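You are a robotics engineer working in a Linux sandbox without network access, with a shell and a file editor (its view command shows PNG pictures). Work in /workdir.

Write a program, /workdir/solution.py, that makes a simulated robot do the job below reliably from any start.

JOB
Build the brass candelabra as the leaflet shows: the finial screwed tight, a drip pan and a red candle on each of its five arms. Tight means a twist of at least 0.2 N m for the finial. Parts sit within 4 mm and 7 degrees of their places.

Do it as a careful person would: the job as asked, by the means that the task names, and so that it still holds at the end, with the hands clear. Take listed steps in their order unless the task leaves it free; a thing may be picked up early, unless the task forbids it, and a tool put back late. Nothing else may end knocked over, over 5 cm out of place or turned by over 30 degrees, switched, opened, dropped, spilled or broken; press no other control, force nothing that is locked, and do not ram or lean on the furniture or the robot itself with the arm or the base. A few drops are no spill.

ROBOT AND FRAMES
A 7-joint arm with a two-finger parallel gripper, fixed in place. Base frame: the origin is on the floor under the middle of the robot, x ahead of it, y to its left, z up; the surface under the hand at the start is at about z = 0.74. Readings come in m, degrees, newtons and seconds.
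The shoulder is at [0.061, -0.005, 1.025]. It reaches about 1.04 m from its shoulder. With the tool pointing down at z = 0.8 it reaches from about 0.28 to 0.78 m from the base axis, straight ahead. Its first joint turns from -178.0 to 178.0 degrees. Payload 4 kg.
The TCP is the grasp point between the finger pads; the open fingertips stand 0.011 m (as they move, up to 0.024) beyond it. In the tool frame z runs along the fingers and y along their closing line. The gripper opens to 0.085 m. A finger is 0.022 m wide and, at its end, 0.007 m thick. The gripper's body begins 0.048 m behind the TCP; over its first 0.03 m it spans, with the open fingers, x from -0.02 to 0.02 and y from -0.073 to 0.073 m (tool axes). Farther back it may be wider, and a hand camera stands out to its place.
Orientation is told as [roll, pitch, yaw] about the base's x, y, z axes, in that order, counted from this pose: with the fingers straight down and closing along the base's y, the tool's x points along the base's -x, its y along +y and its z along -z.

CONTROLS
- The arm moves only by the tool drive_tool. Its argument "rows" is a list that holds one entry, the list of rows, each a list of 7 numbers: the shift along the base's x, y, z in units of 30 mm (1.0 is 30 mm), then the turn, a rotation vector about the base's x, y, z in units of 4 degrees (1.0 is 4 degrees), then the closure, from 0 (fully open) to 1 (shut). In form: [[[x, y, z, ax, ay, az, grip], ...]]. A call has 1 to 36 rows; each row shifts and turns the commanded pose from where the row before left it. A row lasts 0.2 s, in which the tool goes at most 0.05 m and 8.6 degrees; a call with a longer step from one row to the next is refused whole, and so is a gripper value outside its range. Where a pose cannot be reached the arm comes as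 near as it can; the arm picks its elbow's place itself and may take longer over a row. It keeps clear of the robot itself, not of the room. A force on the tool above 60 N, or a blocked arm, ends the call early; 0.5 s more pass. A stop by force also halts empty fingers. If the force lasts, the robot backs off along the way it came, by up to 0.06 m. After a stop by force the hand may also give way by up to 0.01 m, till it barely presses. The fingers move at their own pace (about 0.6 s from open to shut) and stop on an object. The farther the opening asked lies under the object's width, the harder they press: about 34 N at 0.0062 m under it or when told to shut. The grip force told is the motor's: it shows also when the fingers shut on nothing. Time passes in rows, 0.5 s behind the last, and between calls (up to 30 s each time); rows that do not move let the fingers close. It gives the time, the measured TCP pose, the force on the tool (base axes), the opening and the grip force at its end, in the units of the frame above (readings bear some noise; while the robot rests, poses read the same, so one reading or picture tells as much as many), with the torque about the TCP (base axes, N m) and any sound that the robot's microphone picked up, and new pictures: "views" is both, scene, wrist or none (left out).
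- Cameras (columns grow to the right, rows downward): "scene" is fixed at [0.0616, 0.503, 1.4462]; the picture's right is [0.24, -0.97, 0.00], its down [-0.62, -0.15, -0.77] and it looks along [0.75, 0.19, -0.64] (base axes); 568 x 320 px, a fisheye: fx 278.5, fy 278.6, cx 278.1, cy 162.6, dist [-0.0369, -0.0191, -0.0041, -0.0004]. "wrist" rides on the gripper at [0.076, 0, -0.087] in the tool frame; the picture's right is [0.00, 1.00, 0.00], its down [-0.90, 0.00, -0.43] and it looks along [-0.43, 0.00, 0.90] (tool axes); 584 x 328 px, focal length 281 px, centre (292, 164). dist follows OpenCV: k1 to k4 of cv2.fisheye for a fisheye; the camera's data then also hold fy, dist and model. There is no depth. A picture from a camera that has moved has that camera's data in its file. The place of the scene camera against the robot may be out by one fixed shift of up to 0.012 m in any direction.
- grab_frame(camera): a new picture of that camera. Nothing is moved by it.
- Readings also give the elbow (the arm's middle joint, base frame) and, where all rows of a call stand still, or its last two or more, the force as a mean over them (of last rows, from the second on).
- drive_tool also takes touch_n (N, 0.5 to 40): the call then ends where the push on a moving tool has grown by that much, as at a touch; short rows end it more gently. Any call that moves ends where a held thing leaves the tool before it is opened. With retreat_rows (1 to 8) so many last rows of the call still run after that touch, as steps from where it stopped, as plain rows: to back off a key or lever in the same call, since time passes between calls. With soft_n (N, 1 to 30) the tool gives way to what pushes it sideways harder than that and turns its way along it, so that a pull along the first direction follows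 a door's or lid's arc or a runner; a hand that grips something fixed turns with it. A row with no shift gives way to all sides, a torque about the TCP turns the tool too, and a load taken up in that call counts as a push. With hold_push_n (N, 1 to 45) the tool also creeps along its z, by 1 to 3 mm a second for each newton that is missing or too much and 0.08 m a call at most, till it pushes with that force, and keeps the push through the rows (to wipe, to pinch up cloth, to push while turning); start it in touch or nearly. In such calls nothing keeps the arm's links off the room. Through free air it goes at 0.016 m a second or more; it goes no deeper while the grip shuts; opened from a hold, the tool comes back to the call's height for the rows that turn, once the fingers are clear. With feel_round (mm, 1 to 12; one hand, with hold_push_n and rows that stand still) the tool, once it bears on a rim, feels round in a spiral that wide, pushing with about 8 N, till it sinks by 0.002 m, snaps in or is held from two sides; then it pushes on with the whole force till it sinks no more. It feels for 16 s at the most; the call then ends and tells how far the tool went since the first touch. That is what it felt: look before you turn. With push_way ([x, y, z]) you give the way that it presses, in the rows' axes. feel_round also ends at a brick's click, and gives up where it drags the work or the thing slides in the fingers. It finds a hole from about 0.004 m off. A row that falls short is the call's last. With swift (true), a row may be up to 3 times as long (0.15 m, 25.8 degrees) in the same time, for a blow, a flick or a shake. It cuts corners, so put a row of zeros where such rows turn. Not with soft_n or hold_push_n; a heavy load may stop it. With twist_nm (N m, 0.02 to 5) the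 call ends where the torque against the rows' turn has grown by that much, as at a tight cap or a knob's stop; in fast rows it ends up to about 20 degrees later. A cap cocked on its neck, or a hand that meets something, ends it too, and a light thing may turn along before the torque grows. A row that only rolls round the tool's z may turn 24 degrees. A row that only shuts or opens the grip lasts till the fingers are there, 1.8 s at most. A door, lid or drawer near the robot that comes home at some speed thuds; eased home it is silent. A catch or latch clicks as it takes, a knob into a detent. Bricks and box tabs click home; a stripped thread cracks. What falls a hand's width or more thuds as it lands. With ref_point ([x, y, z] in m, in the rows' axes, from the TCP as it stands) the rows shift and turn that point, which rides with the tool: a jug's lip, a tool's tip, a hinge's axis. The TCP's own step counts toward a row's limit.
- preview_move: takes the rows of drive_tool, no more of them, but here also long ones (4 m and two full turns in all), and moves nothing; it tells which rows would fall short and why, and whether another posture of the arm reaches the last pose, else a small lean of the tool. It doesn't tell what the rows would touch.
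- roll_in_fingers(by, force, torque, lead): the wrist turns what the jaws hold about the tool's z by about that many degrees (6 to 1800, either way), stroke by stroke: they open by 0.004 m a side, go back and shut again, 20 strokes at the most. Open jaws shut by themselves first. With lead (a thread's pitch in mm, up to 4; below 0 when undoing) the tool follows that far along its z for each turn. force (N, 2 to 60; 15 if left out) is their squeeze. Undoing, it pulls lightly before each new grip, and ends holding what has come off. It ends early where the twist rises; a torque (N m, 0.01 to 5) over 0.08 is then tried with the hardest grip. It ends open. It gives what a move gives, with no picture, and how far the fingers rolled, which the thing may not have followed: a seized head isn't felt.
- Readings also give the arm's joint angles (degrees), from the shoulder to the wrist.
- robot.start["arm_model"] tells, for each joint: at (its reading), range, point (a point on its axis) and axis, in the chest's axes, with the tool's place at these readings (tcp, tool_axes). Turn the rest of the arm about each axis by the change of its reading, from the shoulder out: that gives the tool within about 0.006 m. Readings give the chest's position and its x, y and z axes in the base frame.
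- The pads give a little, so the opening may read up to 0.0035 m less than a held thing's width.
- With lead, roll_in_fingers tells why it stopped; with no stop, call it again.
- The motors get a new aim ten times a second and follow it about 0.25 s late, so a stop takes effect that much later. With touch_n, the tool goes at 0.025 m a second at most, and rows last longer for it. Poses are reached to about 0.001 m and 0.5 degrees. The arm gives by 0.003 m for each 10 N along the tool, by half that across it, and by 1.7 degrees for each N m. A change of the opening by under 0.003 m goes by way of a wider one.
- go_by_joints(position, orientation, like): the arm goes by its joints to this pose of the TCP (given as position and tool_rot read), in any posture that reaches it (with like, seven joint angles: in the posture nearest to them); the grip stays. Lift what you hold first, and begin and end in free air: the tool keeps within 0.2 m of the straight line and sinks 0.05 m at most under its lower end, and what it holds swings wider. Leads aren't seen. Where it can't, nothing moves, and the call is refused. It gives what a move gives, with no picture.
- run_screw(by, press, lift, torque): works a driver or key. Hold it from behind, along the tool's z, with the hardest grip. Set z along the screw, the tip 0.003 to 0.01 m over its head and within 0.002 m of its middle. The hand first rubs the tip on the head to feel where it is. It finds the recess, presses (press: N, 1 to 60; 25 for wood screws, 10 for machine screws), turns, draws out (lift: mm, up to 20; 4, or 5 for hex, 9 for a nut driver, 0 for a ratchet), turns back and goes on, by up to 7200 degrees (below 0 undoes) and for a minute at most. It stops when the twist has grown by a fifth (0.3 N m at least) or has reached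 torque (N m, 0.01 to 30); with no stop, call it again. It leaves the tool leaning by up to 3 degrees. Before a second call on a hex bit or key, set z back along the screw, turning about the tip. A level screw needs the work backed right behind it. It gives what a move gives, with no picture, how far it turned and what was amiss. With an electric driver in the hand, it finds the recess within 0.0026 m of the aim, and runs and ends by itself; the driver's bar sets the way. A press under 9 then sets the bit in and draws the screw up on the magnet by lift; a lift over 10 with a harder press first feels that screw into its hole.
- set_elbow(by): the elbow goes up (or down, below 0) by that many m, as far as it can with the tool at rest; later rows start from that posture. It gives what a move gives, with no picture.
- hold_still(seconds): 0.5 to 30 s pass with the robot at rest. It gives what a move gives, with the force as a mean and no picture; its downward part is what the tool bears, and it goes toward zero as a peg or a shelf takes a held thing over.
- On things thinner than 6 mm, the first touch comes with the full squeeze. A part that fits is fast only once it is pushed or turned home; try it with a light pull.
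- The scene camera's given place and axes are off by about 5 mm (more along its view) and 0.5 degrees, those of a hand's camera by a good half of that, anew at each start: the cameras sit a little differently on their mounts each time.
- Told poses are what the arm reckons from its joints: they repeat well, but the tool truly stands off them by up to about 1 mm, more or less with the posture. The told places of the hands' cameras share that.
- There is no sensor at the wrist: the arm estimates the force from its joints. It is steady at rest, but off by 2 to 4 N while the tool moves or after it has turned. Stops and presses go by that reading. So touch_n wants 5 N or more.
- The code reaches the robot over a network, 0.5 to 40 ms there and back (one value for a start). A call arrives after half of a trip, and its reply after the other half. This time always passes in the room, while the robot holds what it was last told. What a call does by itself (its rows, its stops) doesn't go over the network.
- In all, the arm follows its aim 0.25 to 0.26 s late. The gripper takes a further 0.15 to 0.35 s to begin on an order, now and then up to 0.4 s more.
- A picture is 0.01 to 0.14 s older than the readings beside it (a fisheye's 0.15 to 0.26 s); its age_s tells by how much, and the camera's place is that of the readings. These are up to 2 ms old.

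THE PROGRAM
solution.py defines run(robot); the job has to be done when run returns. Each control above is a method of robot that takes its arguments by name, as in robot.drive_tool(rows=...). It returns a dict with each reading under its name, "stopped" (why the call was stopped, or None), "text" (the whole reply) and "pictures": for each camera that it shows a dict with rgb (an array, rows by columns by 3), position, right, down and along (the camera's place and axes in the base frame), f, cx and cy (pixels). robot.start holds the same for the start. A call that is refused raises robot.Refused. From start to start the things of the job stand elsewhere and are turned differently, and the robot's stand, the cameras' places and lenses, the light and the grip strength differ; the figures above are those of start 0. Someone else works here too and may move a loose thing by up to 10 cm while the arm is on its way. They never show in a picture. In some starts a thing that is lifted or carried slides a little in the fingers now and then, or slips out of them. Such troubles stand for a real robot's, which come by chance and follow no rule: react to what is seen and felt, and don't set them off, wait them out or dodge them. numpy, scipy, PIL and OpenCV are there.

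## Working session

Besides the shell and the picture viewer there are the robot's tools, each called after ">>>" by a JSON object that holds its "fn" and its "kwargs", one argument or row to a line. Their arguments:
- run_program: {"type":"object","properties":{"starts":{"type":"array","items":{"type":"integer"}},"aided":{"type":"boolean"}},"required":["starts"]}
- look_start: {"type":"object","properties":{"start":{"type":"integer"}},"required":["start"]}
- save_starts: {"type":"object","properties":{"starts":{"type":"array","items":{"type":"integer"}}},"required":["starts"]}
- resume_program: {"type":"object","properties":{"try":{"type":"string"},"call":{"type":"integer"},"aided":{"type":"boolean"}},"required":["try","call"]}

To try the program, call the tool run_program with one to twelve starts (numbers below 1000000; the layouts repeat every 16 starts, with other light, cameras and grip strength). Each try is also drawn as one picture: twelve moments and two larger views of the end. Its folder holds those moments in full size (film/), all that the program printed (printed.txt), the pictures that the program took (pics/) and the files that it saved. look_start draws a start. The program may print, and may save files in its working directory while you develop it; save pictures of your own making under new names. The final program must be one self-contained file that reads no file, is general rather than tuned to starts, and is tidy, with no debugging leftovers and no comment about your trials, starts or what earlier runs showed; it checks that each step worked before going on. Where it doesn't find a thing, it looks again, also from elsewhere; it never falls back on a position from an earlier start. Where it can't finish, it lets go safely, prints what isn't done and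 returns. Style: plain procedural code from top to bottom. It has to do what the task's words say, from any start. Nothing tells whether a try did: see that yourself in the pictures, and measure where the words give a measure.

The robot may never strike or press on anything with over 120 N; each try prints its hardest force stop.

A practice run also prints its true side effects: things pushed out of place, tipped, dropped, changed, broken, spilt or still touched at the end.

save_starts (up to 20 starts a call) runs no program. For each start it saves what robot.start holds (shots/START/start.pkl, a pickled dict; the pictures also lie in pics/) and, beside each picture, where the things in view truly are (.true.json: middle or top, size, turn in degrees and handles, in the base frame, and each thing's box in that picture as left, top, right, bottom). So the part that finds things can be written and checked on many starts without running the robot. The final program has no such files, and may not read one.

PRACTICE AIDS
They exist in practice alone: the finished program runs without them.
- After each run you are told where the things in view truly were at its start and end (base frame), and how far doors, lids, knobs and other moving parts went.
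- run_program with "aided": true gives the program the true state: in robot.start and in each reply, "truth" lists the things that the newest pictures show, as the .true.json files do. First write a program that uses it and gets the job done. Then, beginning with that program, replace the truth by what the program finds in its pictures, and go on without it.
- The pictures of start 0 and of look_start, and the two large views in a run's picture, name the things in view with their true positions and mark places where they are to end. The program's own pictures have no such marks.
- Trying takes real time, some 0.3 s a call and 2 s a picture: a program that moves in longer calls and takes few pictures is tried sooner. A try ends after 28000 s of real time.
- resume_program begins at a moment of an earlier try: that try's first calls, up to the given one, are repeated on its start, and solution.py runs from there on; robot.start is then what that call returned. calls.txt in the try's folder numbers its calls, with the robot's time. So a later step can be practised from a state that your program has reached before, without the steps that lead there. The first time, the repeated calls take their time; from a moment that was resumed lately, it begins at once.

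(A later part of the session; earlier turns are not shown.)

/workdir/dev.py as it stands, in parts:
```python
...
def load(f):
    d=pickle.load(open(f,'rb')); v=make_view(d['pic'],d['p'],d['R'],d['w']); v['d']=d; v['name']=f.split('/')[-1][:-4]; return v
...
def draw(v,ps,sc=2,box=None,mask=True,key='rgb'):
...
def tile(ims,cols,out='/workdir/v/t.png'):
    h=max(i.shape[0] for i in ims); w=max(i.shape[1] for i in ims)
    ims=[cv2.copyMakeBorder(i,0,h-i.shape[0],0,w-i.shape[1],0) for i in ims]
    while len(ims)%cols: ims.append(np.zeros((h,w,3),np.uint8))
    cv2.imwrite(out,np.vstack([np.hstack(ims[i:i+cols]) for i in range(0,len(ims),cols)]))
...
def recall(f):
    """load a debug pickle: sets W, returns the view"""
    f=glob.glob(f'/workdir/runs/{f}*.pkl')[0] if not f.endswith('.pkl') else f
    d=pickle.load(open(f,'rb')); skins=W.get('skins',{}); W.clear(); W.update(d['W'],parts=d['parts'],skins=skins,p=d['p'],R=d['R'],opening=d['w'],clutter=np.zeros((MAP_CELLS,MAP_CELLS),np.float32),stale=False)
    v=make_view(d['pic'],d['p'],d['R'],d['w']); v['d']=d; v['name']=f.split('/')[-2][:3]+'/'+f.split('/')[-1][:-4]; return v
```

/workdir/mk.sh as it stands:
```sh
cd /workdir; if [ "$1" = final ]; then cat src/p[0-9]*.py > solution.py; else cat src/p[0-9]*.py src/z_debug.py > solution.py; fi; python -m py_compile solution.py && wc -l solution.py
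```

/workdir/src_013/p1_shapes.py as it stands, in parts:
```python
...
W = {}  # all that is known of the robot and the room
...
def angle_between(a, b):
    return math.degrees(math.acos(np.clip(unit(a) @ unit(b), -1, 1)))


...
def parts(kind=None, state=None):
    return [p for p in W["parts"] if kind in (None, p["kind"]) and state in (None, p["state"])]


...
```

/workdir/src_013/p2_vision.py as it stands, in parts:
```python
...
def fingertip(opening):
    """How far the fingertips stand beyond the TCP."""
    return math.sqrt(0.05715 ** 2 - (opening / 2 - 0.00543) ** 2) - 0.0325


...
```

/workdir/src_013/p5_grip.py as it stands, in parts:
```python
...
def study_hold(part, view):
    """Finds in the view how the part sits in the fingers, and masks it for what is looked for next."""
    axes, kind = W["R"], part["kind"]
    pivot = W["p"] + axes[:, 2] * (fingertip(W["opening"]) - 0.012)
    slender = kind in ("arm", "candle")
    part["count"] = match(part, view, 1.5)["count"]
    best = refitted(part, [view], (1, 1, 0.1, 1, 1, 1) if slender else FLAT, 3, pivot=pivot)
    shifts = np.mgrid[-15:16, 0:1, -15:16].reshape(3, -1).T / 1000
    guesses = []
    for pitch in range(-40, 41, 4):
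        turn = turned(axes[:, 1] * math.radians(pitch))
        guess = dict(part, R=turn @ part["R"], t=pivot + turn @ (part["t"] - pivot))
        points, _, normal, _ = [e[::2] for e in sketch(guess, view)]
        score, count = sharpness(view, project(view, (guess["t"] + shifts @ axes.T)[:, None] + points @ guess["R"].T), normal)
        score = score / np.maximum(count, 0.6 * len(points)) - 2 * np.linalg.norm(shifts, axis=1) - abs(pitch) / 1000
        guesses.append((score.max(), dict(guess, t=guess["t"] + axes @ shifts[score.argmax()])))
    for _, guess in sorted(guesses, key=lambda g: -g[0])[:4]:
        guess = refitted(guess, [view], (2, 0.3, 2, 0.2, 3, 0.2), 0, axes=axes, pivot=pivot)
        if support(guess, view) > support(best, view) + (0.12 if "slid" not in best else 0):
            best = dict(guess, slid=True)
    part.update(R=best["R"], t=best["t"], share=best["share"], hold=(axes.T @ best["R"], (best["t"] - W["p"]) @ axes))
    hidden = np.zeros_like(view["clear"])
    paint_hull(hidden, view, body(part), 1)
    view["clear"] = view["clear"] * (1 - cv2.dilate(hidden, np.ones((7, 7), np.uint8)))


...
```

```bash
cd /workdir; cat src/p6_job.py src/z_debug.py; cat lg.sh sh.py dev.py
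```

```text
# ---------------------------------------------------------------- building

ROD_TOP = 0.194
SEATS = dict(thick=0.036, hub=0.091, cover=0.1245, slim=0.1355, finial=0.1805)  # heights over the table
SOCKET = np.array([0.0197, 0, 0.022])  # an arm's place in the hub's axes
PEG_TIP = np.array([-0.0015, 0, -0.02])
CUP_RIM, PAN_SEAT, CANDLE_SEAT = 0.0312, 0.0061, 0.0112


def entry_heading():
    """The way that the socket points which takes the next arm."""
    return bearing(the("foot")["t"]) - 18


def shift_candelabra(by):
    for part in parts(state="mounted"):
        part["t"] = part["t"] + by


def find_rod(view):
    """Takes over the foot's place from the view; searches for it if it has been moved."""
    foot = the("foot")
    seen = refitted(foot, [view], FLAT, 5)
    if seen["share"] < 0.4:
        found = [refitted(dict(foot, t=c["t"]), [view]) for c in candidates("foot", np.eye(3), W["table"], foot["t"], 0.13, [view], 3)]
        seen = max(found + [seen], key=lambda p: p["share"])
    if seen["share"] < 0.4:
        raise Trouble("the foot is not to be seen")
    W["stale"] |= gap(seen["t"], foot["t"]) > 0.01
    shift_candelabra(seen["t"] - foot["t"])
    foot["t"] = seen["t"]


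def show(part, p, R, back, aside=0.0):
    """Holds the part a little before its place, so that one picture has both, and sees how it sits in the fingers."""
    travel(p + spin(facing(R)) @ (-back, aside, 0), R)
    view = look()
    study_hold(part, view)
    watch(view)
    return view


def enter(p, R, depth, push, spiral):
    """From just above p, where the part meets its opening, goes in by depth; feels round if it bears on the rim."""
    settle(p + UP * 0.003, R)
    feel_to(p - UP * depth, R, 0.003)
    if W["p"][2] < p[2] - depth + 0.0015:
        return True
    drive([W["aim"]] * 2, hold_push_n=push, feel_round=spiral, push_way=[0, 0, -1])
    W["aim"] = W["p"], W["R"]
    return W["p"][2] < p[2] - depth + 0.0015


def verify(part, R, t, give=(3, 3, 0, 0, 0, 0)):
    """Looks whether the part that was let go sits in its place."""
    view = look()
    watch(view)
    part.update(R=R, t=t)
    seen = refitted(part, [view], give)
    least = 0.45 if part["kind"] == "pan" else 0.25
    head = np.array([spin(a) @ (0.005, 0, 0.1) for a in range(0, 360, 45)]) @ R.T + t
    waxen = sample(view["wax"], project(view, head)).mean() > 0.3
    if seen["share"] < least or np.linalg.norm(seen["t"] - t) > 0.005 or part["kind"] == "candle" and not waxen:
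        forget(part)
        raise Trouble(f"the {part['kind']} is not in its place")
    return seen


def onto_rod(part, depth):
    """Brings the held part over the rod and threads it on by depth."""
    kind, foot = part["kind"], the("foot")
    headings = [bearing(foot["t"])]
    if kind == "hub":
        wanted = facing(W["R"]) + entry_heading() - heading_of(part["R"][:, 0])
        headings = [headings[0] + wrapped(wanted - headings[0], 72)]
    for _ in range(3):
        p, R = pose_for(part, upright(part, headings[0]), np.zeros(3), foot["t"] + UP * (ROD_TOP + 0.02))
        find_rod(show(part, p, R, 0.09))
        p, R = pose_for(part, upright(part, headings[0]), np.zeros(3), foot["t"] + UP * ROD_TOP)
        go(p + UP * 0.02, R)
        if enter(p, R, depth, 8, 4):
            return
        rise(0.02)
    raise Trouble(f"the {kind} does not go onto the rod")


def stack(part):
    """Threads the held part onto the rod and lowers it to its seat."""
    kind, foot = part["kind"], the("foot")
    onto_rod(part, 0.008)
    seat = foot["t"] + UP * SEATS[kind]
    above = 0.004 if kind == "thick" else 0.001
    if feel_to(*pose_for(part, part["R"], np.zeros(3), seat + UP * above)) > 0.008:
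        raise Trouble(f"the {kind} sticks on the rod")
    heading = heading_of(part["R"][:, 0])
    release(part, "mounted")
    rise(max(0.07, foot["t"][2] + ROD_TOP + 0.03 - W["p"][2]))
    verify(part, spin(heading), seat)
    foot.update(state="mounted", hidden=(0.024, SEATS[kind] + SHAPES[kind]["profile"][:, 1].max()))


def screw_on(finial):
    """Sets the finial on the rod's thread and rolls it in the fingers until it is tight."""
    foot = the("foot")
    onto_rod(finial, 0.004)
    finial["state"] = "mounted"
    for _ in range(6):
        reply = note(W["robot"].roll_in_fingers(by=720, force=15, torque=0.3, lead=1.25))
        if reply["stopped"]:
            break
    W["aim"] = W["p"], W["R"]
    release(finial, "mounted", 0.045)
    rise(0.04)
    verify(finial, np.eye(3), foot["t"] + UP * SEATS["finial"])
    W["tight"] = "torque asked for" in (reply["stopped"] or "")


def arm_place(hub, heading):
    """The axes and origin of the arm in the socket that points nearest to heading."""
    R = min([hub["R"] @ spin(72 * k) for k in range(5)], key=lambda R: abs(wrapped(heading_of(R[:, 0]) - heading)))
    return R, hub["t"] + R @ SOCKET


def turn_about_rod(angle, up=0.0):
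    """Swings the tool about the rod."""
    (p, R), centre = W["aim"], the("foot")["t"]
    steps = np.linspace(0, 1, 2 + int(abs(angle) / 6))[1:]
    drive([(centre + spin(angle * s) @ (p - centre) + UP * up * s, spin(angle * s) @ R) for s in steps])


def seat_arms(hub):
    for arm in parts("arm", "mounted"):
        R, t = arm_place(hub, heading_of(arm["R"][:, 0]))
        arm.update(R=R @ spin(0, 1.5), t=t)


def find_hub(view):
    hub = the("hub")
    hub.update(refitted(hub, [view], (1, 1, 0.1, 1, 1, 5), 3, pivot=hub["t"] + UP * 0.011))
    seat_arms(hub)


def plug_in(arm):
    """Plugs the held arm into the free socket, and by it turns the hub on for the next."""
    hub = the("hub")
    for attempt in range(4):
        if attempt == 3:
            raise Trouble("an arm does not go into its socket")
        R, t = arm_place(hub, entry_heading())
        p, tool = pose_for(arm, R, np.zeros(3), t)
        view = show(arm, p + UP * 0.115, tool, 0.11, 0.06)
        find_rod(view)
        find_hub(view)
        R, t = arm_place(hub, entry_heading())
        p, tool = pose_for(arm, R, PEG_TIP, t + R @ (PEG_TIP * [1, 1, 0]))
        settle(p + UP * 0.095, tool)
        feel_to(p + UP * 0.007)
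        if enter(p, tool, 0.006, 5, 3):
            p, tool = pose_for(arm, R, np.zeros(3), t + UP * 0.001)
            if feel_to(p, tool) < 0.004:
                break
        rise(0.11, 0.015)
    last = len(parts("arm", "mounted")) == 4
    heading = heading_of(R[:, 0])
    angle = wrapped(W["final heading"] - heading, 72) if last else entry_heading() - 72 - heading
    turn_about_rod(angle)
    for part in [hub] + parts("arm", "mounted"):
        part["R"] = spin(angle) @ part["R"]
    release(arm, "mounted", 0.017)
    rise(0.025)
    turn_about_rod(-angle, 0.03)
    rise(0.06)
    set_opening(0.07)
    view = look()
    seat_arms(hub)
    find_hub(view)


def find_cup(arm, view):
    arm.update(refitted(arm, [view], (0.3, 0.3, 0.05, 0, 0.5, 3), 4))
    if arm["share"] < 0.3:
        raise Trouble("a cup is not to be seen")


def cup_point(arm, height):
    return arm["t"] + arm["R"] @ (SHAPES["arm"]["centre"] + UP * height)


def study_cups():
    """Measures the mounted arms from three sides."""
    foot, views = the("foot"), []
    for turn, lean in ((-30, 35), (0, 45), (30, 35)):
        travel(*viewpoint(foot["t"] + UP * 0.125, bearing(foot["t"]) + turn, lean, 0.29), WIDEST, False)
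        views.append(look())
    find_rod(views[1])
    spins = [[dict(arm, R=spin(a) @ arm["R"], t=foot["t"] + spin(a) @ (arm["t"] - foot["t"])) for arm in parts("arm", "mounted")]
             for a in np.arange(-36, 36, 0.75)]
    best = max(spins, key=lambda arms: sum(sharpness(view, *sketch(arm, view)[1:3])[0] for arm in arms for view in views[1:2]))
    for arm, guess in zip(parts("arm", "mounted"), best):
        arm.update(refitted(guess, views, (1, 1, 0.5, 1, 2, 3), 3))


def next_cup(kind):
    """The farthest arm that still lacks a part of this kind."""
    free = [arm for arm in parts("arm", "mounted") if kind not in arm]
    return max(free, key=lambda arm: gap(cup_point(arm, 0), W["shoulder"]))


def grip_at_cup(kind, lean):
    """The heading of the hand at the next cup, and the room that it has there."""
    arm = next_cup(kind)
    things = [p for p in parts() if p["state"] != "held" and p is not arm and p is not arm.get("pan")]
    return best_grip(kind, cup_point(arm, PAN_SEAT if kind == "pan" else CANDLE_SEAT), things, [lean])[::2]


def onto_cup(part):
    """Sets the held pan over, or the held candle into, the next cup that has none."""
    kind = part["kind"]
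    arm, seat = next_cup(kind), PAN_SEAT if kind == "pan" else CANDLE_SEAT
    heading = grip_at_cup(kind, part["lean"])[0]
    for attempt in range(4):
        if attempt == 3:
            raise Trouble(f"a {kind} does not go onto its cup")
        p, R = pose_for(part, upright(part, heading), np.zeros(3), cup_point(arm, CUP_RIM))
        find_cup(arm, show(part, p + UP * 0.025, R, 0.055, 0 if kind == "pan" else 0.03))
        p, R = pose_for(part, upright(part, heading, arm["R"][:, 2]), np.zeros(3), cup_point(arm, CUP_RIM))
        go(p + UP * 0.025, R)
        if enter(p, R, 0.006, 5, 3):
            if feel_to(*pose_for(part, part["R"], np.zeros(3), cup_point(arm, seat + 0.001))) < 0.004:
                break
        rise(0.03, 0.015)
    release(part, "mounted")
    rise(0.06)
    part["hidden"] = (-1, 0.025) if kind == "candle" else (0, 0)
    verify(part, arm["R"], cup_point(arm, seat), (3, 3, 0, 2, 2, 0))
    arm[kind] = part


def clear_sweep():
    """Moves the foot if the arms, as they go round, would meet something, or if it stands out of easy reach."""
    foot, cells = the("foot"), map_cells()
    top, reach = heights([p for p in parts(state="loose") if p is not foot]), gap(cells, W["shoulder"])
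    slack = np.min([room_below(top, 0.058) - 0.132, room_below(top, 0.098) - 0.147, 0.66 - reach, reach - 0.5], axis=0)
    if slack[cell_of(foot["t"])] >= 0:
        return
    floor, spots = room_below(top, -0.01), cells[gap(cells, foot["t"]) < 0.13]
    way = np.min([floor[cell_of(foot["t"] + (spots - foot["t"]) * s)] for s in (0.4, 0.7, 1)], axis=0)
    score = np.minimum(slack[cell_of(spots)], 0.008) + 3 * np.minimum(way - 0.075, 0) - 0.1 * gap(spots, foot["t"])
    spot = spots[score.argmax()]
    if gap(spot, foot["t"]) < 0.005:
        return
    heading, lean, _ = best_grip("foot", foot["t"], [p for p in parts(state="loose") if p is not foot])
    p, R = grip_pose("foot", foot["t"], heading, lean)
    travel(p + spin(heading) @ (-0.06, 0, 0.07), R, 0.04, False)
    find_rod(look())
    p, R = grip_pose("foot", foot["t"], heading, lean)
    go(p + UP * 0.07)
    feel_to(p)
    set_opening(0)
    by = spot - foot["t"]
    rise(0.012, 0.004)
    go(W["aim"][0] + by, step=0.008)
    rise(-0.012, 0.003)
    set_opening(0.04)
    shift_candelabra(by)
    go(p + by + UP * 0.07)
    go(p + by + spin(heading) @ (-0.06, 0, 0.07))
    find_rod(look())


def plan_arms():
    """Chooses how the arms will stand at the end, and returns the loose parts that they would shut in."""
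    foot, plans = the("foot"), []
    near = [p for p in parts(state="loose") if p["kind"] != "arm" and gap(p["t"], foot["t"]) < 0.22]
    for heading in entry_heading() + np.arange(-36, 36, 6):
        hub = dict(the("hub"), R=spin(heading))
        arms = [new_part("arm", *arm_place(hub, heading + 72 * k)[::-1]) for k in range(5)]
        pans = [new_part("pan", cup_point(arm, PAN_SEAT)) for arm in arms]
        rooms = [plan_pick(p, others(p) + arms + (pans if p["kind"] in ("pan", "candle") else []))[2] for p in near]
        shut_in = [p for p, room in zip(near, rooms) if room < 0.008]
        plans.append((sum(5 if p["kind"] == "candle" else 1 for p in shut_in) - sum(rooms), heading, shut_in))
    _, W["final heading"], shut_in = min(plans, key=lambda plan: plan[0])
    return [p for p in shut_in if p["kind"] != "candle"]


def next_part(kind):
    loose = parts(kind, "loose")
    if not loose:
        W["stale"] = True
        raise Trouble(f"no loose {kind} is to be seen")
    if kind == "arm":
        return max(loose, key=lambda arm: gap(arm["t"], W["rack"]) - 0.05 * gap(arm["t"], the("foot")["t"]))
    return max(loose, key=lambda part: min(plan_pick(part, others(part))[2], 0.012) - 0.001 * gap(part["t"], the("foot")["t"]))


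def mount_next(kind):
    """Fetches one more part of this kind and mounts it."""
    if not parts(state="held"):
        if W["stale"]:
            survey()
        if not parts("foot"):
            W["stale"] = True
            raise Trouble("the foot is not to be seen")
        the("foot")["state"] = "mounted"
        if kind in ("thick", "arm"):
            clear_sweep()
        if kind == "arm" and not parts("arm", "mounted"):
            for part in plan_arms():
                pick(part)
                put_down(part)
        if kind == "pan" and not parts("pan", "mounted"):
            study_cups()
        if kind == "arm":
            pick_arm(next_part(kind))
        elif kind in ("pan", "candle"):
            pick(next_part(kind), [lean for lean in GRIPS[kind][3] if grip_at_cup(kind, lean)[1] > 0])
        else:
            pick(next_part(kind))
    part = parts(state="held")[0]
    dict(arm=plug_in, finial=screw_on, pan=onto_cup, candle=onto_cup).get(kind, stack)(part)


def run(robot):
    picture = robot.start["pictures"]["wrist"]
    W.update(robot=robot, parts=[], skins={}, fix=np.zeros(6), table=0.74, tone=None, closure=0.0, flipped=False,
             calibrated=False, stale=True, dropped=set(), tight=False, clutter=np.zeros((MAP_CELLS, MAP_CELLS), np.float32))
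    note(robot.start)
    W["aim"] = W["p"], W["R"]
    W["shoulder"] = np.array(robot.start["chest position"]) + np.array(robot.start["arm_model"]["point"][0]) * [1, 1, 0]
    W["mount"] = (picture["position"] - W["p"]) @ camera_axes(picture)
    W["lens"], W["sight"] = (picture["position"] - W["p"]) @ W["R"], picture["along"] @ W["R"]
    go(np.r_[W["p"][:2], max(W["p"][2], 1.07)])
    for kind in ("thick", "hub", "arm", "cover", "slim", "finial", "pan", "candle"):
        troubles = 0
        while len(parts(kind, "mounted")) < COUNT[kind]:
            try:
                mount_next(kind)
            except Trouble as trouble:
                print("Trouble:", trouble)
                troubles += 1
                if troubles > 3:
                    if kind not in ("pan", "candle") or parts(state="held"):
                        return
                    break
    rise(0.05)


# ---- development wrappers
import pickle, time, functools
np.set_printoptions(precision=1, suppress=True, linewidth=200)
LOG = open('log.txt', 'w'); D = dict(n=0, depth=0, t0=time.time())
NAMES = dict(foot='foot', thick='thick', hub='socket hub', cover='cover', slim='slim', finial='finial', pan='pan', candle='dinner candle', arm='candelabra arm')
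CENTRE = dict(foot=(0,0,.097), thick=(0,0,.0275), hub=(0,0,.011), cover=(0,0,.0055), slim=(0,0,.0225), finial=(0,0,.021), pan=(0,0,.0053), candle=(0,0,.055), arm=(.0575,0,-.006))
def log(*a):
    print(f"{W['reply']['time_s']:6.1f}" if 'reply' in W else '', ' ' * D['depth'], *a, file=LOG, flush=True)
def vs_truth(p):
    c = p['t'] + p['R'] @ CENTRE[p['kind']]
    T = [t for t in D.get('truth') or [] if NAMES[p['kind']] in t['name']]
    if not T: return 'no truth'
    t = min(T, key=lambda t: np.linalg.norm(c - t['centre']))
    return f"err {(c - t['centre']) * 1000} tilt {angle_between(p['R'][:, 2], UP):.1f}/{t['tilt']} yaw {heading_of(p['R'][:, 0]):.1f}/{t['yaw']}"
def brief(x):
    if isinstance(x, dict): return x.get('kind', 'view')
    if isinstance(x, np.ndarray): return str(x * 1000) if x.ndim == 1 else f'h{facing(x):.0f}/l{angle_between(x[:, 2], -UP):.0f}'
    if isinstance(x, (list, tuple)): return '[' + ','.join(brief(y) for y in x[:5]) + ']'
    return f'{x:.4g}' if isinstance(x, float) else str(x)
def traced(name, after=None, enter=True):
    f = globals()[name]
    def g(*a, **k):
        if enter: log('>', name, *[brief(x) for x in a])
        D['depth'] += 1; D.setdefault('stack', []).append(name)
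        try: r = f(*a, **k)
        except Trouble as e:
            log('!!', name, e, 'w', W['opening']); raise
        finally: D['depth'] -= 1; D['stack'].pop()
        if after: log('<', name, after(r, *a))
        return r
    globals()[name] = g
_note = note
def note(r):
    if r is not W.get('reply'):
        D['calls'] = D.get('calls', 0) + 1
        extra = [l for l in r['text'].split('\n') if any(w in l for w in ('heard', 'stopped', 'went since', 'rolled', 'short'))]
        W['reply'] = r
        if extra: log('   #', D['calls'] - 1, ' | '.join(extra)[:200], 'F', r['force'], 'w', r['grip_width'])
    return _note(r)
_look = look
def look():
    v = _look(); D['n'] += 1; D['truth'] = W['reply'].get('truth'); name = f"{D['n']:03d}_{'_'.join(D['stack'][-2:])}"
    slim = lambda p: {k: x for k, x in p.items() if k not in ('views', 'pan', 'candle')}
    pickle.dump(dict(pic=W['reply']['pictures']['wrist'], p=W['p'], R=W['R'], w=W['opening'], truth=D['truth'], parts=[slim(p) for p in parts()],
                     W={k: W[k] for k in ('fix', 'table', 'tone', 'mount', 'shoulder', 'closure')}), open(name + '.pkl', 'wb'))
    log('look', name, 'call', D['calls'] - 1, 'q', np.array(W['reply']['joint angles']).round().astype(int)); return v
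err = lambda p: f"miss {(W['p'] - p) * 1000} F {W['reply']['force']}"
for n in ('mount_next', 'pick', 'pick_arm', 'put_down', 'stack', 'screw_on', 'plug_in', 'onto_cup', 'clear_sweep', 'regain', 'flip_wrist'): traced(n)
traced('survey', lambda r: f"fix {W['fix'][:3] * 1000} {np.degrees(W['fix'][3:]) * 10} table {W['table']:.4f} missing {missing()}")
traced('study_cups', lambda r: ' '.join(f"{a['share']:.2f} {vs_truth(a)};" for a in parts('arm', 'mounted')))
traced('plan_arms', lambda r: f"{W['final heading']:.0f} {brief(r)}", False)
traced('travel', None); traced('show', None, False)
traced('confirm', lambda r, p, *a: f"{p['share']:.2f} {vs_truth(p)}", False)
traced('close_on', lambda r, p, q, *a: f"w {W['opening']} {err(q)}", False)
traced('study_hold', lambda r, p, v: f"{p['share']:.2f} {vs_truth(p)} hold {p['hold'][1] * 1000} w {W['opening']}", False)
traced('find_rod', lambda r, v: f"{the('foot')['t'] * 1000} {agreement(the('foot'), v):.2f} {vs_truth(the('foot'))}", False)
traced('find_hub', lambda r, v: f"{the('hub')['share']:.2f} off rod {(the('hub')['t'] - the('foot')['t']) * 1000} {vs_truth(the('hub'))}", False)
traced('find_cup', lambda r, a, v: f"{a['share']:.2f} cup {cup_point(a, CUP_RIM) * 1000} {vs_truth(a)}", False)
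traced('verify', lambda r, p, *a: f"{r['share']:.2f} {(r['t'] - p['t']) * 1000} {vs_truth(r)}", False)
traced('enter', lambda r, p, *a: f"{r} {err(p)}", False)
traced('settle', lambda r, p, *a: err(p), False)
traced('feel_to', lambda r, p, *a: err(p), False)
_watch = watch
def watch(view):
    gone = [(p['kind'], p['t']) for p in parts(state='loose') if is_gone(p, view)]
    if gone: log('GONE', gone)
    _watch(view)
_run = run
def run(robot):
    D['stack'] = []
    _run(robot); log('end; real', round(time.time() - D['t0']), 'cpu', round(time.process_time()))
    print('mounted', len(parts(state='mounted')), 'tight', W['tight'], 'time', W['reply']['time_s'])
# usage: lg.sh run from to
grep -v '> travel\|< show' /workdir/runs/$1/log.txt | awk -v a=${2:-0} -v b=${3:-99999} '$1>=a && $1<=b' | sed 's/  */ /g; s/stopped in row \([0-9]*\): the force on the tool changed.*F/TOUCH \1 F/; s/ call / c/; s/look \([0-9]*\)_[a-z_]*/pic\1/' | cut -c1-${4:-170}
from dev import *
# sh.py run cols scale n1 n2 ...   (n- : no overlay)
ims=[]
for n in sys.argv[4:]:
    v=recall(f"{sys.argv[1]}/{int(n.rstrip('-')):03d}"); ims.append(draw(v,[] if n.endswith('-') else parts(),float(sys.argv[3]),mask=False))
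tile(ims,int(sys.argv[2]))
import pickle,glob,time,sys,os
_src=''.join(open(f).read() for f in sorted(glob.glob('/workdir/src/p[0-9]*.py')))
exec(compile(_src,'prog','exec'))
np.set_printoptions(precision=2,suppress=True,linewidth=200)
def reset(start=None):
    W.clear(); W.update(parts=[],skins={},fix=np.zeros(6),table=0.74,tone=None,mount=None)
    q=start['pictures']['wrist']; W['mount']=(np.array(q['position'])-start['position'])@camera_axes(q)
def load(f):
    d=pickle.load(open(f,'rb')); v=make_view(d['pic'],d['p'],d['R'],d['w']); v['d']=d; v['name']=f.split('/')[-1][:-4]; return v
def start_of(s): return pickle.load(open(f'/workdir/shots/{s}/start.pkl','rb'))
def draw(v,ps,sc=2,box=None,mask=True,key='rgb'):
    im=v['rgb'][:,:,::-1]*1.2 if key=='rgb' else np.dstack([v[key]*255]*3)
    if mask: im=im+(1-v['clear'][...,None])*[50,0,0]
    im=np.clip(im,0,255).astype(np.uint8); x0,y0,x1,y1=box or (0,0,584,328)
    M=np.array([[sc,0,-x0*sc+(sc-1)/2],[0,sc,-y0*sc+(sc-1)/2]],np.float32); im=cv2.warpAffine(im,M,(int((x1-x0)*sc),int((y1-y0)*sc)),flags=cv2.INTER_CUBIC)
    for p in ps:
        _,px,n,b=sketch(p,v)
        for q,bb in zip(px,b):
            q=M@np.r_[q,1]
            if abs(q).max()<5000: cv2.circle(im,(int(round(q[0]*8)),int(round(q[1]*8))),7,(255,0,255) if bb else (255,255,0),-1,cv2.LINE_AA,3)
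    cv2.putText(im,v.get('name',''),(3,14),0,0.5,(0,255,255),1); return im
def zoom(v,p,size=400,extra=(),pad=6):
    px=project(v,body(p)); c=(px.min(0)+px.max(0))/2; h=np.ptp(px,axis=0).max()/2+pad
    return cv2.resize(draw(v,[p,*extra],size/2/h,(c[0]-h,c[1]-h,c[0]+h,c[1]+h)),(size,size))
def tile(ims,cols,out='/workdir/v/t.png'):
    h=max(i.shape[0] for i in ims); w=max(i.shape[1] for i in ims)
    ims=[cv2.copyMakeBorder(i,0,h-i.shape[0],0,w-i.shape[1],0) for i in ims]
    while len(ims)%cols: ims.append(np.zeros((h,w,3),np.uint8))
    cv2.imwrite(out,np.vstack([np.hstack(ims[i:i+cols]) for i in range(0,len(ims),cols)]))
NAMES=dict(foot='foot',thick='thick',hub='socket hub',cover='cover',slim='slim',finial='finial',pan='pan',candle='dinner candle',arm='candelabra arm')
def truths(views,kind):
    out=[]
    for v in views:
        for t in v['d']['truth'] or []:
            if NAMES[kind] in t['name'] and not any(np.linalg.norm(np.array(t['centre'])-o['centre'])<0.003 for o in out): out.append(t)
    return out
def recall(f):
    """load a debug pickle: sets W, returns the view"""
    f=glob.glob(f'/workdir/runs/{f}*.pkl')[0] if not f.endswith('.pkl') else f
    d=pickle.load(open(f,'rb')); skins=W.get('skins',{}); W.clear(); W.update(d['W'],parts=d['parts'],skins=skins,p=d['p'],R=d['R'],opening=d['w'],clutter=np.zeros((MAP_CELLS,MAP_CELLS),np.float32),stale=False)
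    v=make_view(d['pic'],d['p'],d['R'],d['w']); v['d']=d; v['name']=f.split('/')[-2][:3]+'/'+f.split('/')[-1][:-4]; return v
```

```bash
cd /workdir; sh mk.sh; ls runs | tail -30; ls runs/013_start3 | head -60; sh lg.sh 013_start3 | tail -40
```

```text
1471 solution.py
010_start1
010_start2
010_start3
010_start4
010_start5
010_start6
010_start7
011_start10
011_start11
011_start12
011_start13
011_start14
011_start15
011_start8
011_start9
012_start0
012_start11
013_start1
013_start10
013_start12
013_start13
013_start2
013_start3
013_start4
013_start5
013_start6
013_start7
013_start8
013_start9
014_start0
001_mount_next_survey.pkl
002_mount_next_survey.pkl
003_mount_next_survey.pkl
004_mount_next_survey.pkl
005_mount_next_survey.pkl
006_mount_next_survey.pkl
007_mount_next_survey.pkl
008_pick_confirm.pkl
009_stack_show.pkl
010_stack_verify.pkl
011_pick_confirm.pkl
012_stack_show.pkl
013_stack_show.pkl
014_stack_verify.pkl
015_pick_arm_confirm.pkl
016_plug_in_show.pkl
017_plug_in_show.pkl
018_plug_in_show.pkl
019_plug_in_show.pkl
020_plug_in_show.pkl
021_plug_in_show.pkl
022_plug_in_show.pkl
023_plug_in_show.pkl
024_plug_in_show.pkl
025_plug_in_show.pkl
026_plug_in_show.pkl
027_plug_in_show.pkl
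calls.txt
film
film.png
log.txt
pics
printed.txt
solution.py
 402.1 < find_rod [325.3 543.9 739.9] 0.59 err [-0.7 0.9 -0.1] tilt 0.0/0 yaw 0.0/-53.0
 402.1 < find_hub 0.88 off rod [-1. -0.7 91. ] err [-0.6 0.3 -0.1] tilt 0.8/0 yaw -97.8/-170.0
 405.3 < settle miss [ 0.3 -0. 0.5] F [1.9, -1.2, -1.4]
 409.4 < feel_to miss [ 1.1 -0.8 0.1] F [1.7, -1.9, 1.6]
 415.0 < settle miss [ 1. -0.8 0.5] F [1.7, -3.7, 1.7]
 416.4 # 236 TOUCH 4 F [1.0, -1.2, -1.6] w 0.012
 417.3 < feel_to miss [ 1.7 -0.1 1.5] F [1.4, -1.2, 0.3]
 417.3 < enter True miss [ 1.7 -0.1 -4.5] F [1.4, -1.2, 0.3]
 418.5 # 238 TOUCH 1 F [1.3, -0.4, -2.8] w 0.012
 419.7 # 239 TOUCH 1 F [2.5, -2.1, -1.1] w 0.012
 419.7 < feel_to miss [ 1. -0.6 6.9] F [2.5, -2.1, -1.1]
 424.9 pic026 c243 q [ 87 20 -8 116 -97 -38 64]
 424.9 < study_hold 0.34 err [ 115.9 -125.9 169.2] tilt 1.8/4 yaw 45.8/44.0 hold [-17. 1.9 20.8] w 0.012
 424.9 < find_rod [325. 543.9 739.9] 0.63 err [-1. 0.9 -0.1] tilt 0.0/0 yaw 0.0/-53.0
 424.9 < find_hub 0.90 off rod [-0.9 -0.6 91. ] err [-0.8 0.5 -0. ] tilt 0.9/0 yaw -93.6/-165.0
 431.3 < settle miss [ 0.1 -0. 0.1] F [1.1, -0.8, -0.4]
 435.3 < feel_to miss [ 1.6 -0. 1.1] F [1.3, 0.8, -1.3]
 440.9 < settle miss [ 0.6 -1.1 0.2] F [0.9, -2.4, -0.9]
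 442.3 < feel_to miss [ 0.9 -0.7 0.1] F [3.5, -4.3, 1.0]
 442.3 < enter True miss [ 0.9 -0.7 -5.9] F [3.5, -4.3, 1.0]
 443.3 # 255 TOUCH 1 F [1.0, -0.7, -0.6] w 0.012
 444.7 # 256 TOUCH 1 F [1.5, -0.7, -0.3] w 0.012
 445.9 # 257 TOUCH 1 F [1.3, -0.9, 0.0] w 0.012
 445.9 < feel_to miss [ 1.3 -0.1 6.8] F [1.3, -0.9, 0.0]
 451.1 pic027 c261 q [ 87 17 -4 121 -89 -32 60]
 451.1 < study_hold 0.30 err [ 113.8 -131.7 169.9] tilt 1.2/4 yaw 50.6/44.0 hold [-16.7 1.8 21.2] w 0.012
 451.1 < find_rod [325.2 543.8 739.9] 0.56 err [-0.8 -0.2 -0.1] tilt 0.0/0 yaw 0.0/-53.0
 451.1 < find_hub 0.91 off rod [-1. -0.9 91.1] err [-0.6 0. -0. ] tilt 1.0/0 yaw -97.2/-169.0
 458.7 < settle miss [ 0.4 -0.2 -0. ] F [1.3, -1.6, -2.1]
 462.8 < feel_to miss [2.1 0.8 1.3] F [2.6, 0.3, 2.8]
 468.4 < settle miss [ 0.5 -0.8 0.4] F [2.0, -4.1, 3.2]
 469.9 # 273 TOUCH 4 F [-0.5, -0.1, -3.0] w 0.012
 470.6 < feel_to miss [ 0.7 -0.5 1.1] F [1.1, -1.1, -1.0]
 470.6 < enter True miss [ 0.7 -0.5 -4.9] F [1.1, -1.1, -1.0]
 472.0 # 275 TOUCH 1 F [2.2, 0.4, -1.8] w 0.012
 473.2 # 276 TOUCH 1 F [2.5, -0.5, -0.4] w 0.012
 473.2 < feel_to miss [1.6 0.1 6.6] F [2.5, -0.5, -0.4]
 475.3 !! plug_in an arm does not go into its socket w 0.012
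 475.3 !! mount_next an arm does not go into its socket w 0.012
 475.3 end; real 1041 cpu 48
```

View /workdir/start0/pics/000_scene.png

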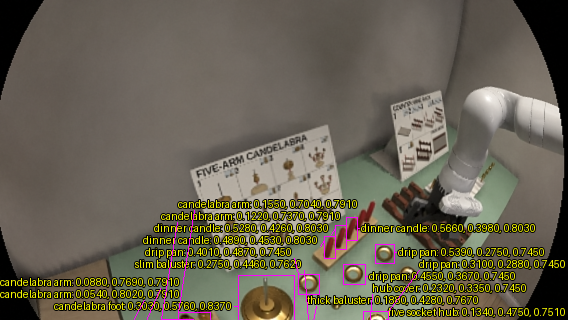

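```bash
cd /workdir; ls runs/013_start6 | sed -n 20,60p | tr '\n' ' '; sh lg.sh 013_start6 | tail -32 | cut -c1-140; python - <<'E'
from dev import *
ims=[]
for n in ['013_start3/016','013_start3/017','013_start6/030','013_start6/035','013_start6/036','013_start6/037']:
    v=recall(n); ims.append(draw(v,[],1.2,mask=False))
tile(ims,2)
E
```

```text
020_put_down_confirm.pkl 021_pick_confirm.pkl 022_put_down_confirm.pkl 023_pick_arm_confirm.pkl 024_plug_in_show.pkl 025_mount_next_plug_in.pkl 026_pick_arm_confirm.pkl 027_plug_in_show.pkl 028_mount_next_plug_in.pkl 029_pick_arm_confirm.pkl 030_mount_next_survey.pkl 031_mount_next_survey.pkl 032_mount_next_survey.pkl 033_mount_next_survey.pkl 034_mount_next_survey.pkl 035_mount_next_survey.pkl 036_mount_next_survey.pkl 037_mount_next_survey.pkl 038_mount_next_survey.pkl 039_mount_next_survey.pkl 040_mount_next_survey.pkl 041_pick_arm_confirm.pkl 042_plug_in_show.pkl 043_mount_next_plug_in.pkl 044_pick_arm_confirm.pkl 045_plug_in_show.pkl 046_mount_next_plug_in.pkl 047_mount_next_survey.pkl 048_mount_next_survey.pkl 049_mount_next_survey.pkl 050_mount_next_survey.pkl 051_mount_next_survey.pkl 052_mount_next_survey.pkl 053_mount_next_survey.pkl 054_mount_next_survey.pkl 055_mount_next_survey.pkl 056_mount_next_survey.pkl 057_mount_next_survey.pkl 058_mount_next_survey.pkl 059_mount_next_survey.pkl 060_mount_next_survey.pkl  513.0 pic047 c282 q [ 62 0 11 118 18 23 -24]
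 516.0 pic048 c285 q [ 58 2 13 107 2 46 -7]
 519.9 pic049 c288 q [ 97 24 20 94 19 63 -92]
 524.2 pic050 c291 q [62 40 -3 57 2 82 -5]
 527.8 pic051 c294 q [ 68 6 -7 103 7 46 -13]
 531.2 pic052 c297 q [ 83 18 -11 96 22 31 -28]
 535.2 pic053 c300 q [ 4 36 -65 96 12 56 58]
 545.7 pic054 c303 q [ 16 13 -23 105 23 36 -34]
 550.8 pic055 c306 q [ 46 18 -21 107 49 24 -58]
 555.5 pic056 c309 q [ 54 24 -33 102 50 25 -50]
 558.7 pic057 c312 q [ 45 22 -58 95 29 50 -22]
 558.7 < survey fix [ 2.8 -1.4 -3. ] [-0. 1.3 -4.2] table 0.7401 missing ['arm']
 558.7 > clear_sweep
 558.7 !! mount_next no loose arm is to be seen w 0.0852
 558.7 > mount_next arm
 558.7 > survey
 571.6 pic058 c315 q [ 7 3 -44 116 22 24 -28]
 574.6 pic059 c318 q [ 4 5 -45 106 10 46 -14]
 578.5 pic060 c321 q [ 72 24 -17 93 34 68 -107]
 583.0 pic061 c324 q [ 50 45 -35 56 24 86 -18]
 586.7 pic062 c327 q [ 36 9 -43 103 16 47 -21]
 590.2 pic063 c330 q [ 63 22 -40 96 42 36 -44]
 592.8 > regain [286.7 406.5 989.4] h125/l25
 601.6 pic064 c336 q [ 43 21 -2 98 -28 60 94]
 613.6 pic065 c339 q [ 61 12 31 107 0 34 -12]
 617.3 pic066 c342 q [ 82 17 25 108 8 18 -22]
 620.5 pic067 c345 q [ 83 20 8 104 6 17 -12]
 623.5 pic068 c348 q [81 13 -7 96 1 46 2]
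 623.5 < survey fix [ 2.8 -1.4 -3. ] [-0. 1.3 -4.2] table 0.7401 missing ['arm']
 623.5 > clear_sweep
 623.5 !! mount_next no loose arm is to be seen w 0.0852
 623.5 end; real 1159 cpu 89
```

View /workdir/v/t.png

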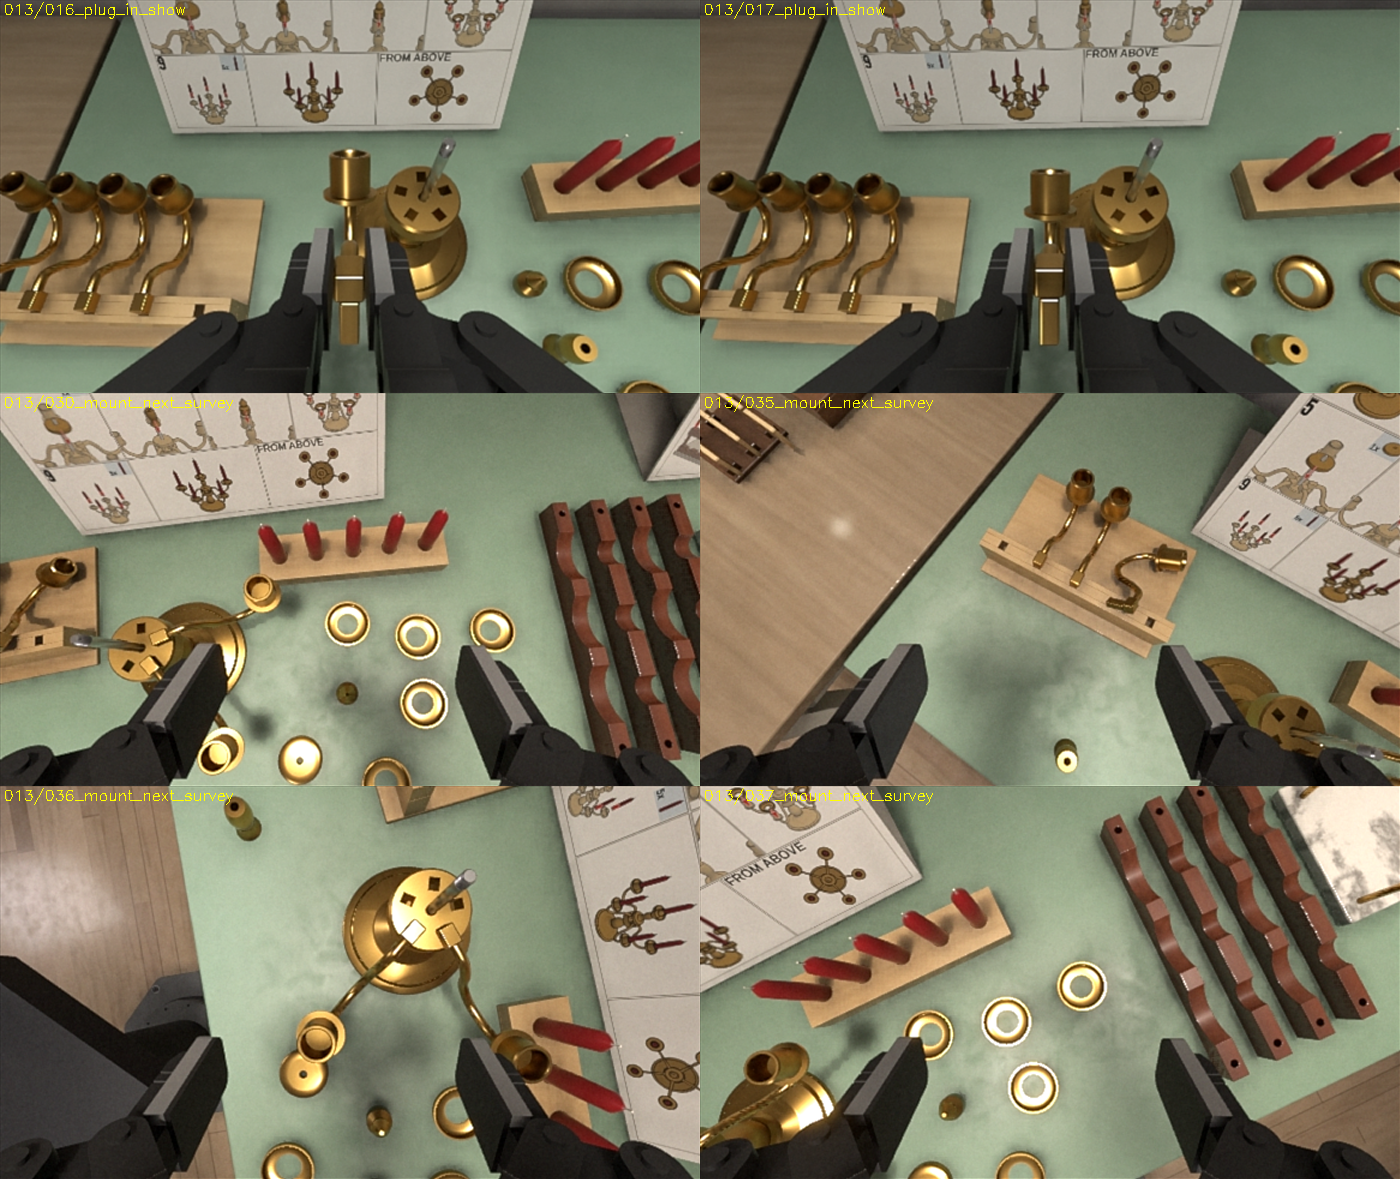

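```bash
cd /workdir; python - <<'E'
import re
def sub(f,a,b,n=1):
    s=open(f).read(); assert s.count(a)>=1,(f,a); open(f,'w').write(s.replace(a,b) if n==0 else s.replace(a,b,n))
sub('src/p5_grip.py','''    pivot = W["p"] + axes[:, 2] * (fingertip(W["opening"]) - 0.012)
''','''    pivot = part["t"] + part["R"] @ part["pivot"]
''')
sub('src/p5_grip.py','''    for pitch in range(-40, 41, 4):
''','''    for pitch in range(-100, 101, 4) if kind == "arm" else range(-40, 41, 4):
''')
sub('src/p5_grip.py',"- abs(pitch) / 1000","- min(abs(pitch), 40) / 1000")
E
cat > t10.py <<'E'
from dev import *
ims=[]
for f in sorted(glob.glob('runs/013_start*/*plug_in_show.pkl')):
    v=recall(f); a=parts(state='held')[0]
    if 'start3' in f or 'start7' in f:
        # nominal hold
        first=[g for g in sorted(glob.glob(os.path.dirname(f)+'/*plug_in_show.pkl'))][0]
        h=[p for p in pickle.load(open(first,'rb'))['parts'] if p['state']=='held'][0]['hold']
        a['R'],a['t']=W['R']@h[0],W['p']+W['R']@h[1]
    a['pivot']=np.array([0.003,0,0.006]); R0=a['R']; P0=a['t']+a['R']@a['pivot']; t0=time.time()
    clear=v['clear']; study_hold(a,v); v['clear']=clear
    ang=angle_between(R0[:,2],a['R'][:,2])
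    if ang>2.5 or a['share']<0.55:
        print(f[5:20], f"{a['share']:.2f} {ang:.1f}", (a['t']+a['R']@a['pivot']-P0)@W['R']*1000, round(time.time()-t0,1))
        if len(ims)<12 and int(f.split('/')[-1][:3])%3==1: ims.append(draw(v,[a],2.2,(200,90,384,328),mask=False))
tile(ims,4)
E
python t10.py
```

```text
013_start3/016_ 0.68 44.9 [-2.6  -0.17  1.23] 2.4
013_start3/017_ 0.31 0.5 [-0.44 -0.7  -0.49] 2.1
013_start3/018_ 0.30 0.2 [0.72 1.26 0.78] 2.2
013_start3/019_ 0.59 46.9 [ 6.8  -0.12 -1.26] 2.1
013_start3/020_ 0.55 45.3 [-2.34 -0.02  5.51] 2.0
013_start3/021_ 0.31 0.1 [-1.03  1.81 -1.07] 2.0
013_start3/022_ 0.62 46.8 [ 7.42 -0.18  0.57] 2.0
013_start3/023_ 0.58 48.4 [3.26 0.05 5.52] 2.1
013_start3/024_ 0.64 48.5 [4.68 0.01 3.95] 1.9
013_start3/025_ 0.29 0.3 [-0.9   1.93 -1.03] 1.9
013_start3/026_ 0.26 0.5 [-0.86  0.47 -1.01] 2.6
013_start3/027_ 0.30 0.2 [-0.59  1.22 -0.7 ] 2.5
013_start7/025_ 0.71 36.2 [-1.76  0.15 -0.76] 2.6
013_start7/026_ 0.26 1.6 [-0.04  1.03 -0.66] 2.5
013_start7/027_ 0.31 1.3 [-0.05  1.03 -0.63] 2.5
013_start7/028_ 0.38 1.5 [-0.06  0.93 -0.67] 2.7
013_start7/029_ 0.37 1.1 [-0.06 -0.5  -0.78] 2.6
013_start7/030_ 0.27 0.8 [ 0.07 -1.44  0.56] 2.5
```

View /workdir/v/t.png

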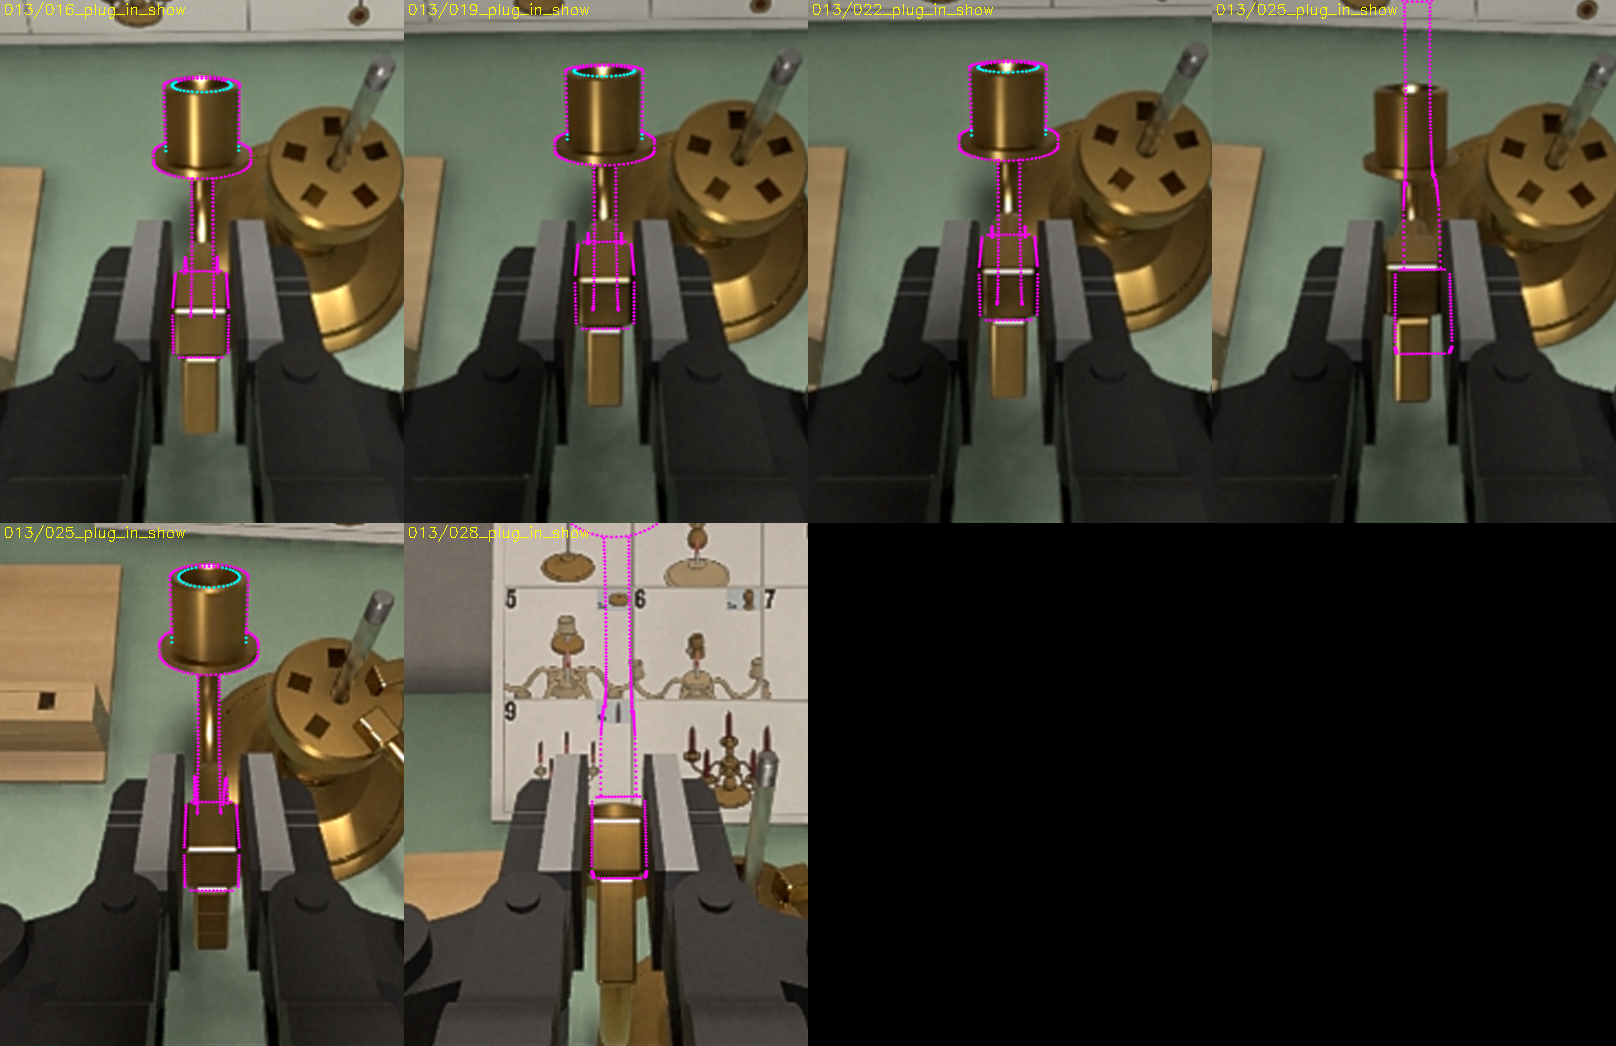

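```bash
cd /workdir; python - <<'E'
from dev import *
ims=[]
for n in ['013_start6/035','013_start6/039','012_start0/068','012_start0/071']:
    v=recall(n); ims.append(draw(v,[],1.3,mask=False)); v['mix']=np.maximum(v['brass'],0.5*v['wax']); ims.append(draw(v,[],1.3,mask=False,key='mix'))
tile(ims,2)
E
```

```text
(no output)
```

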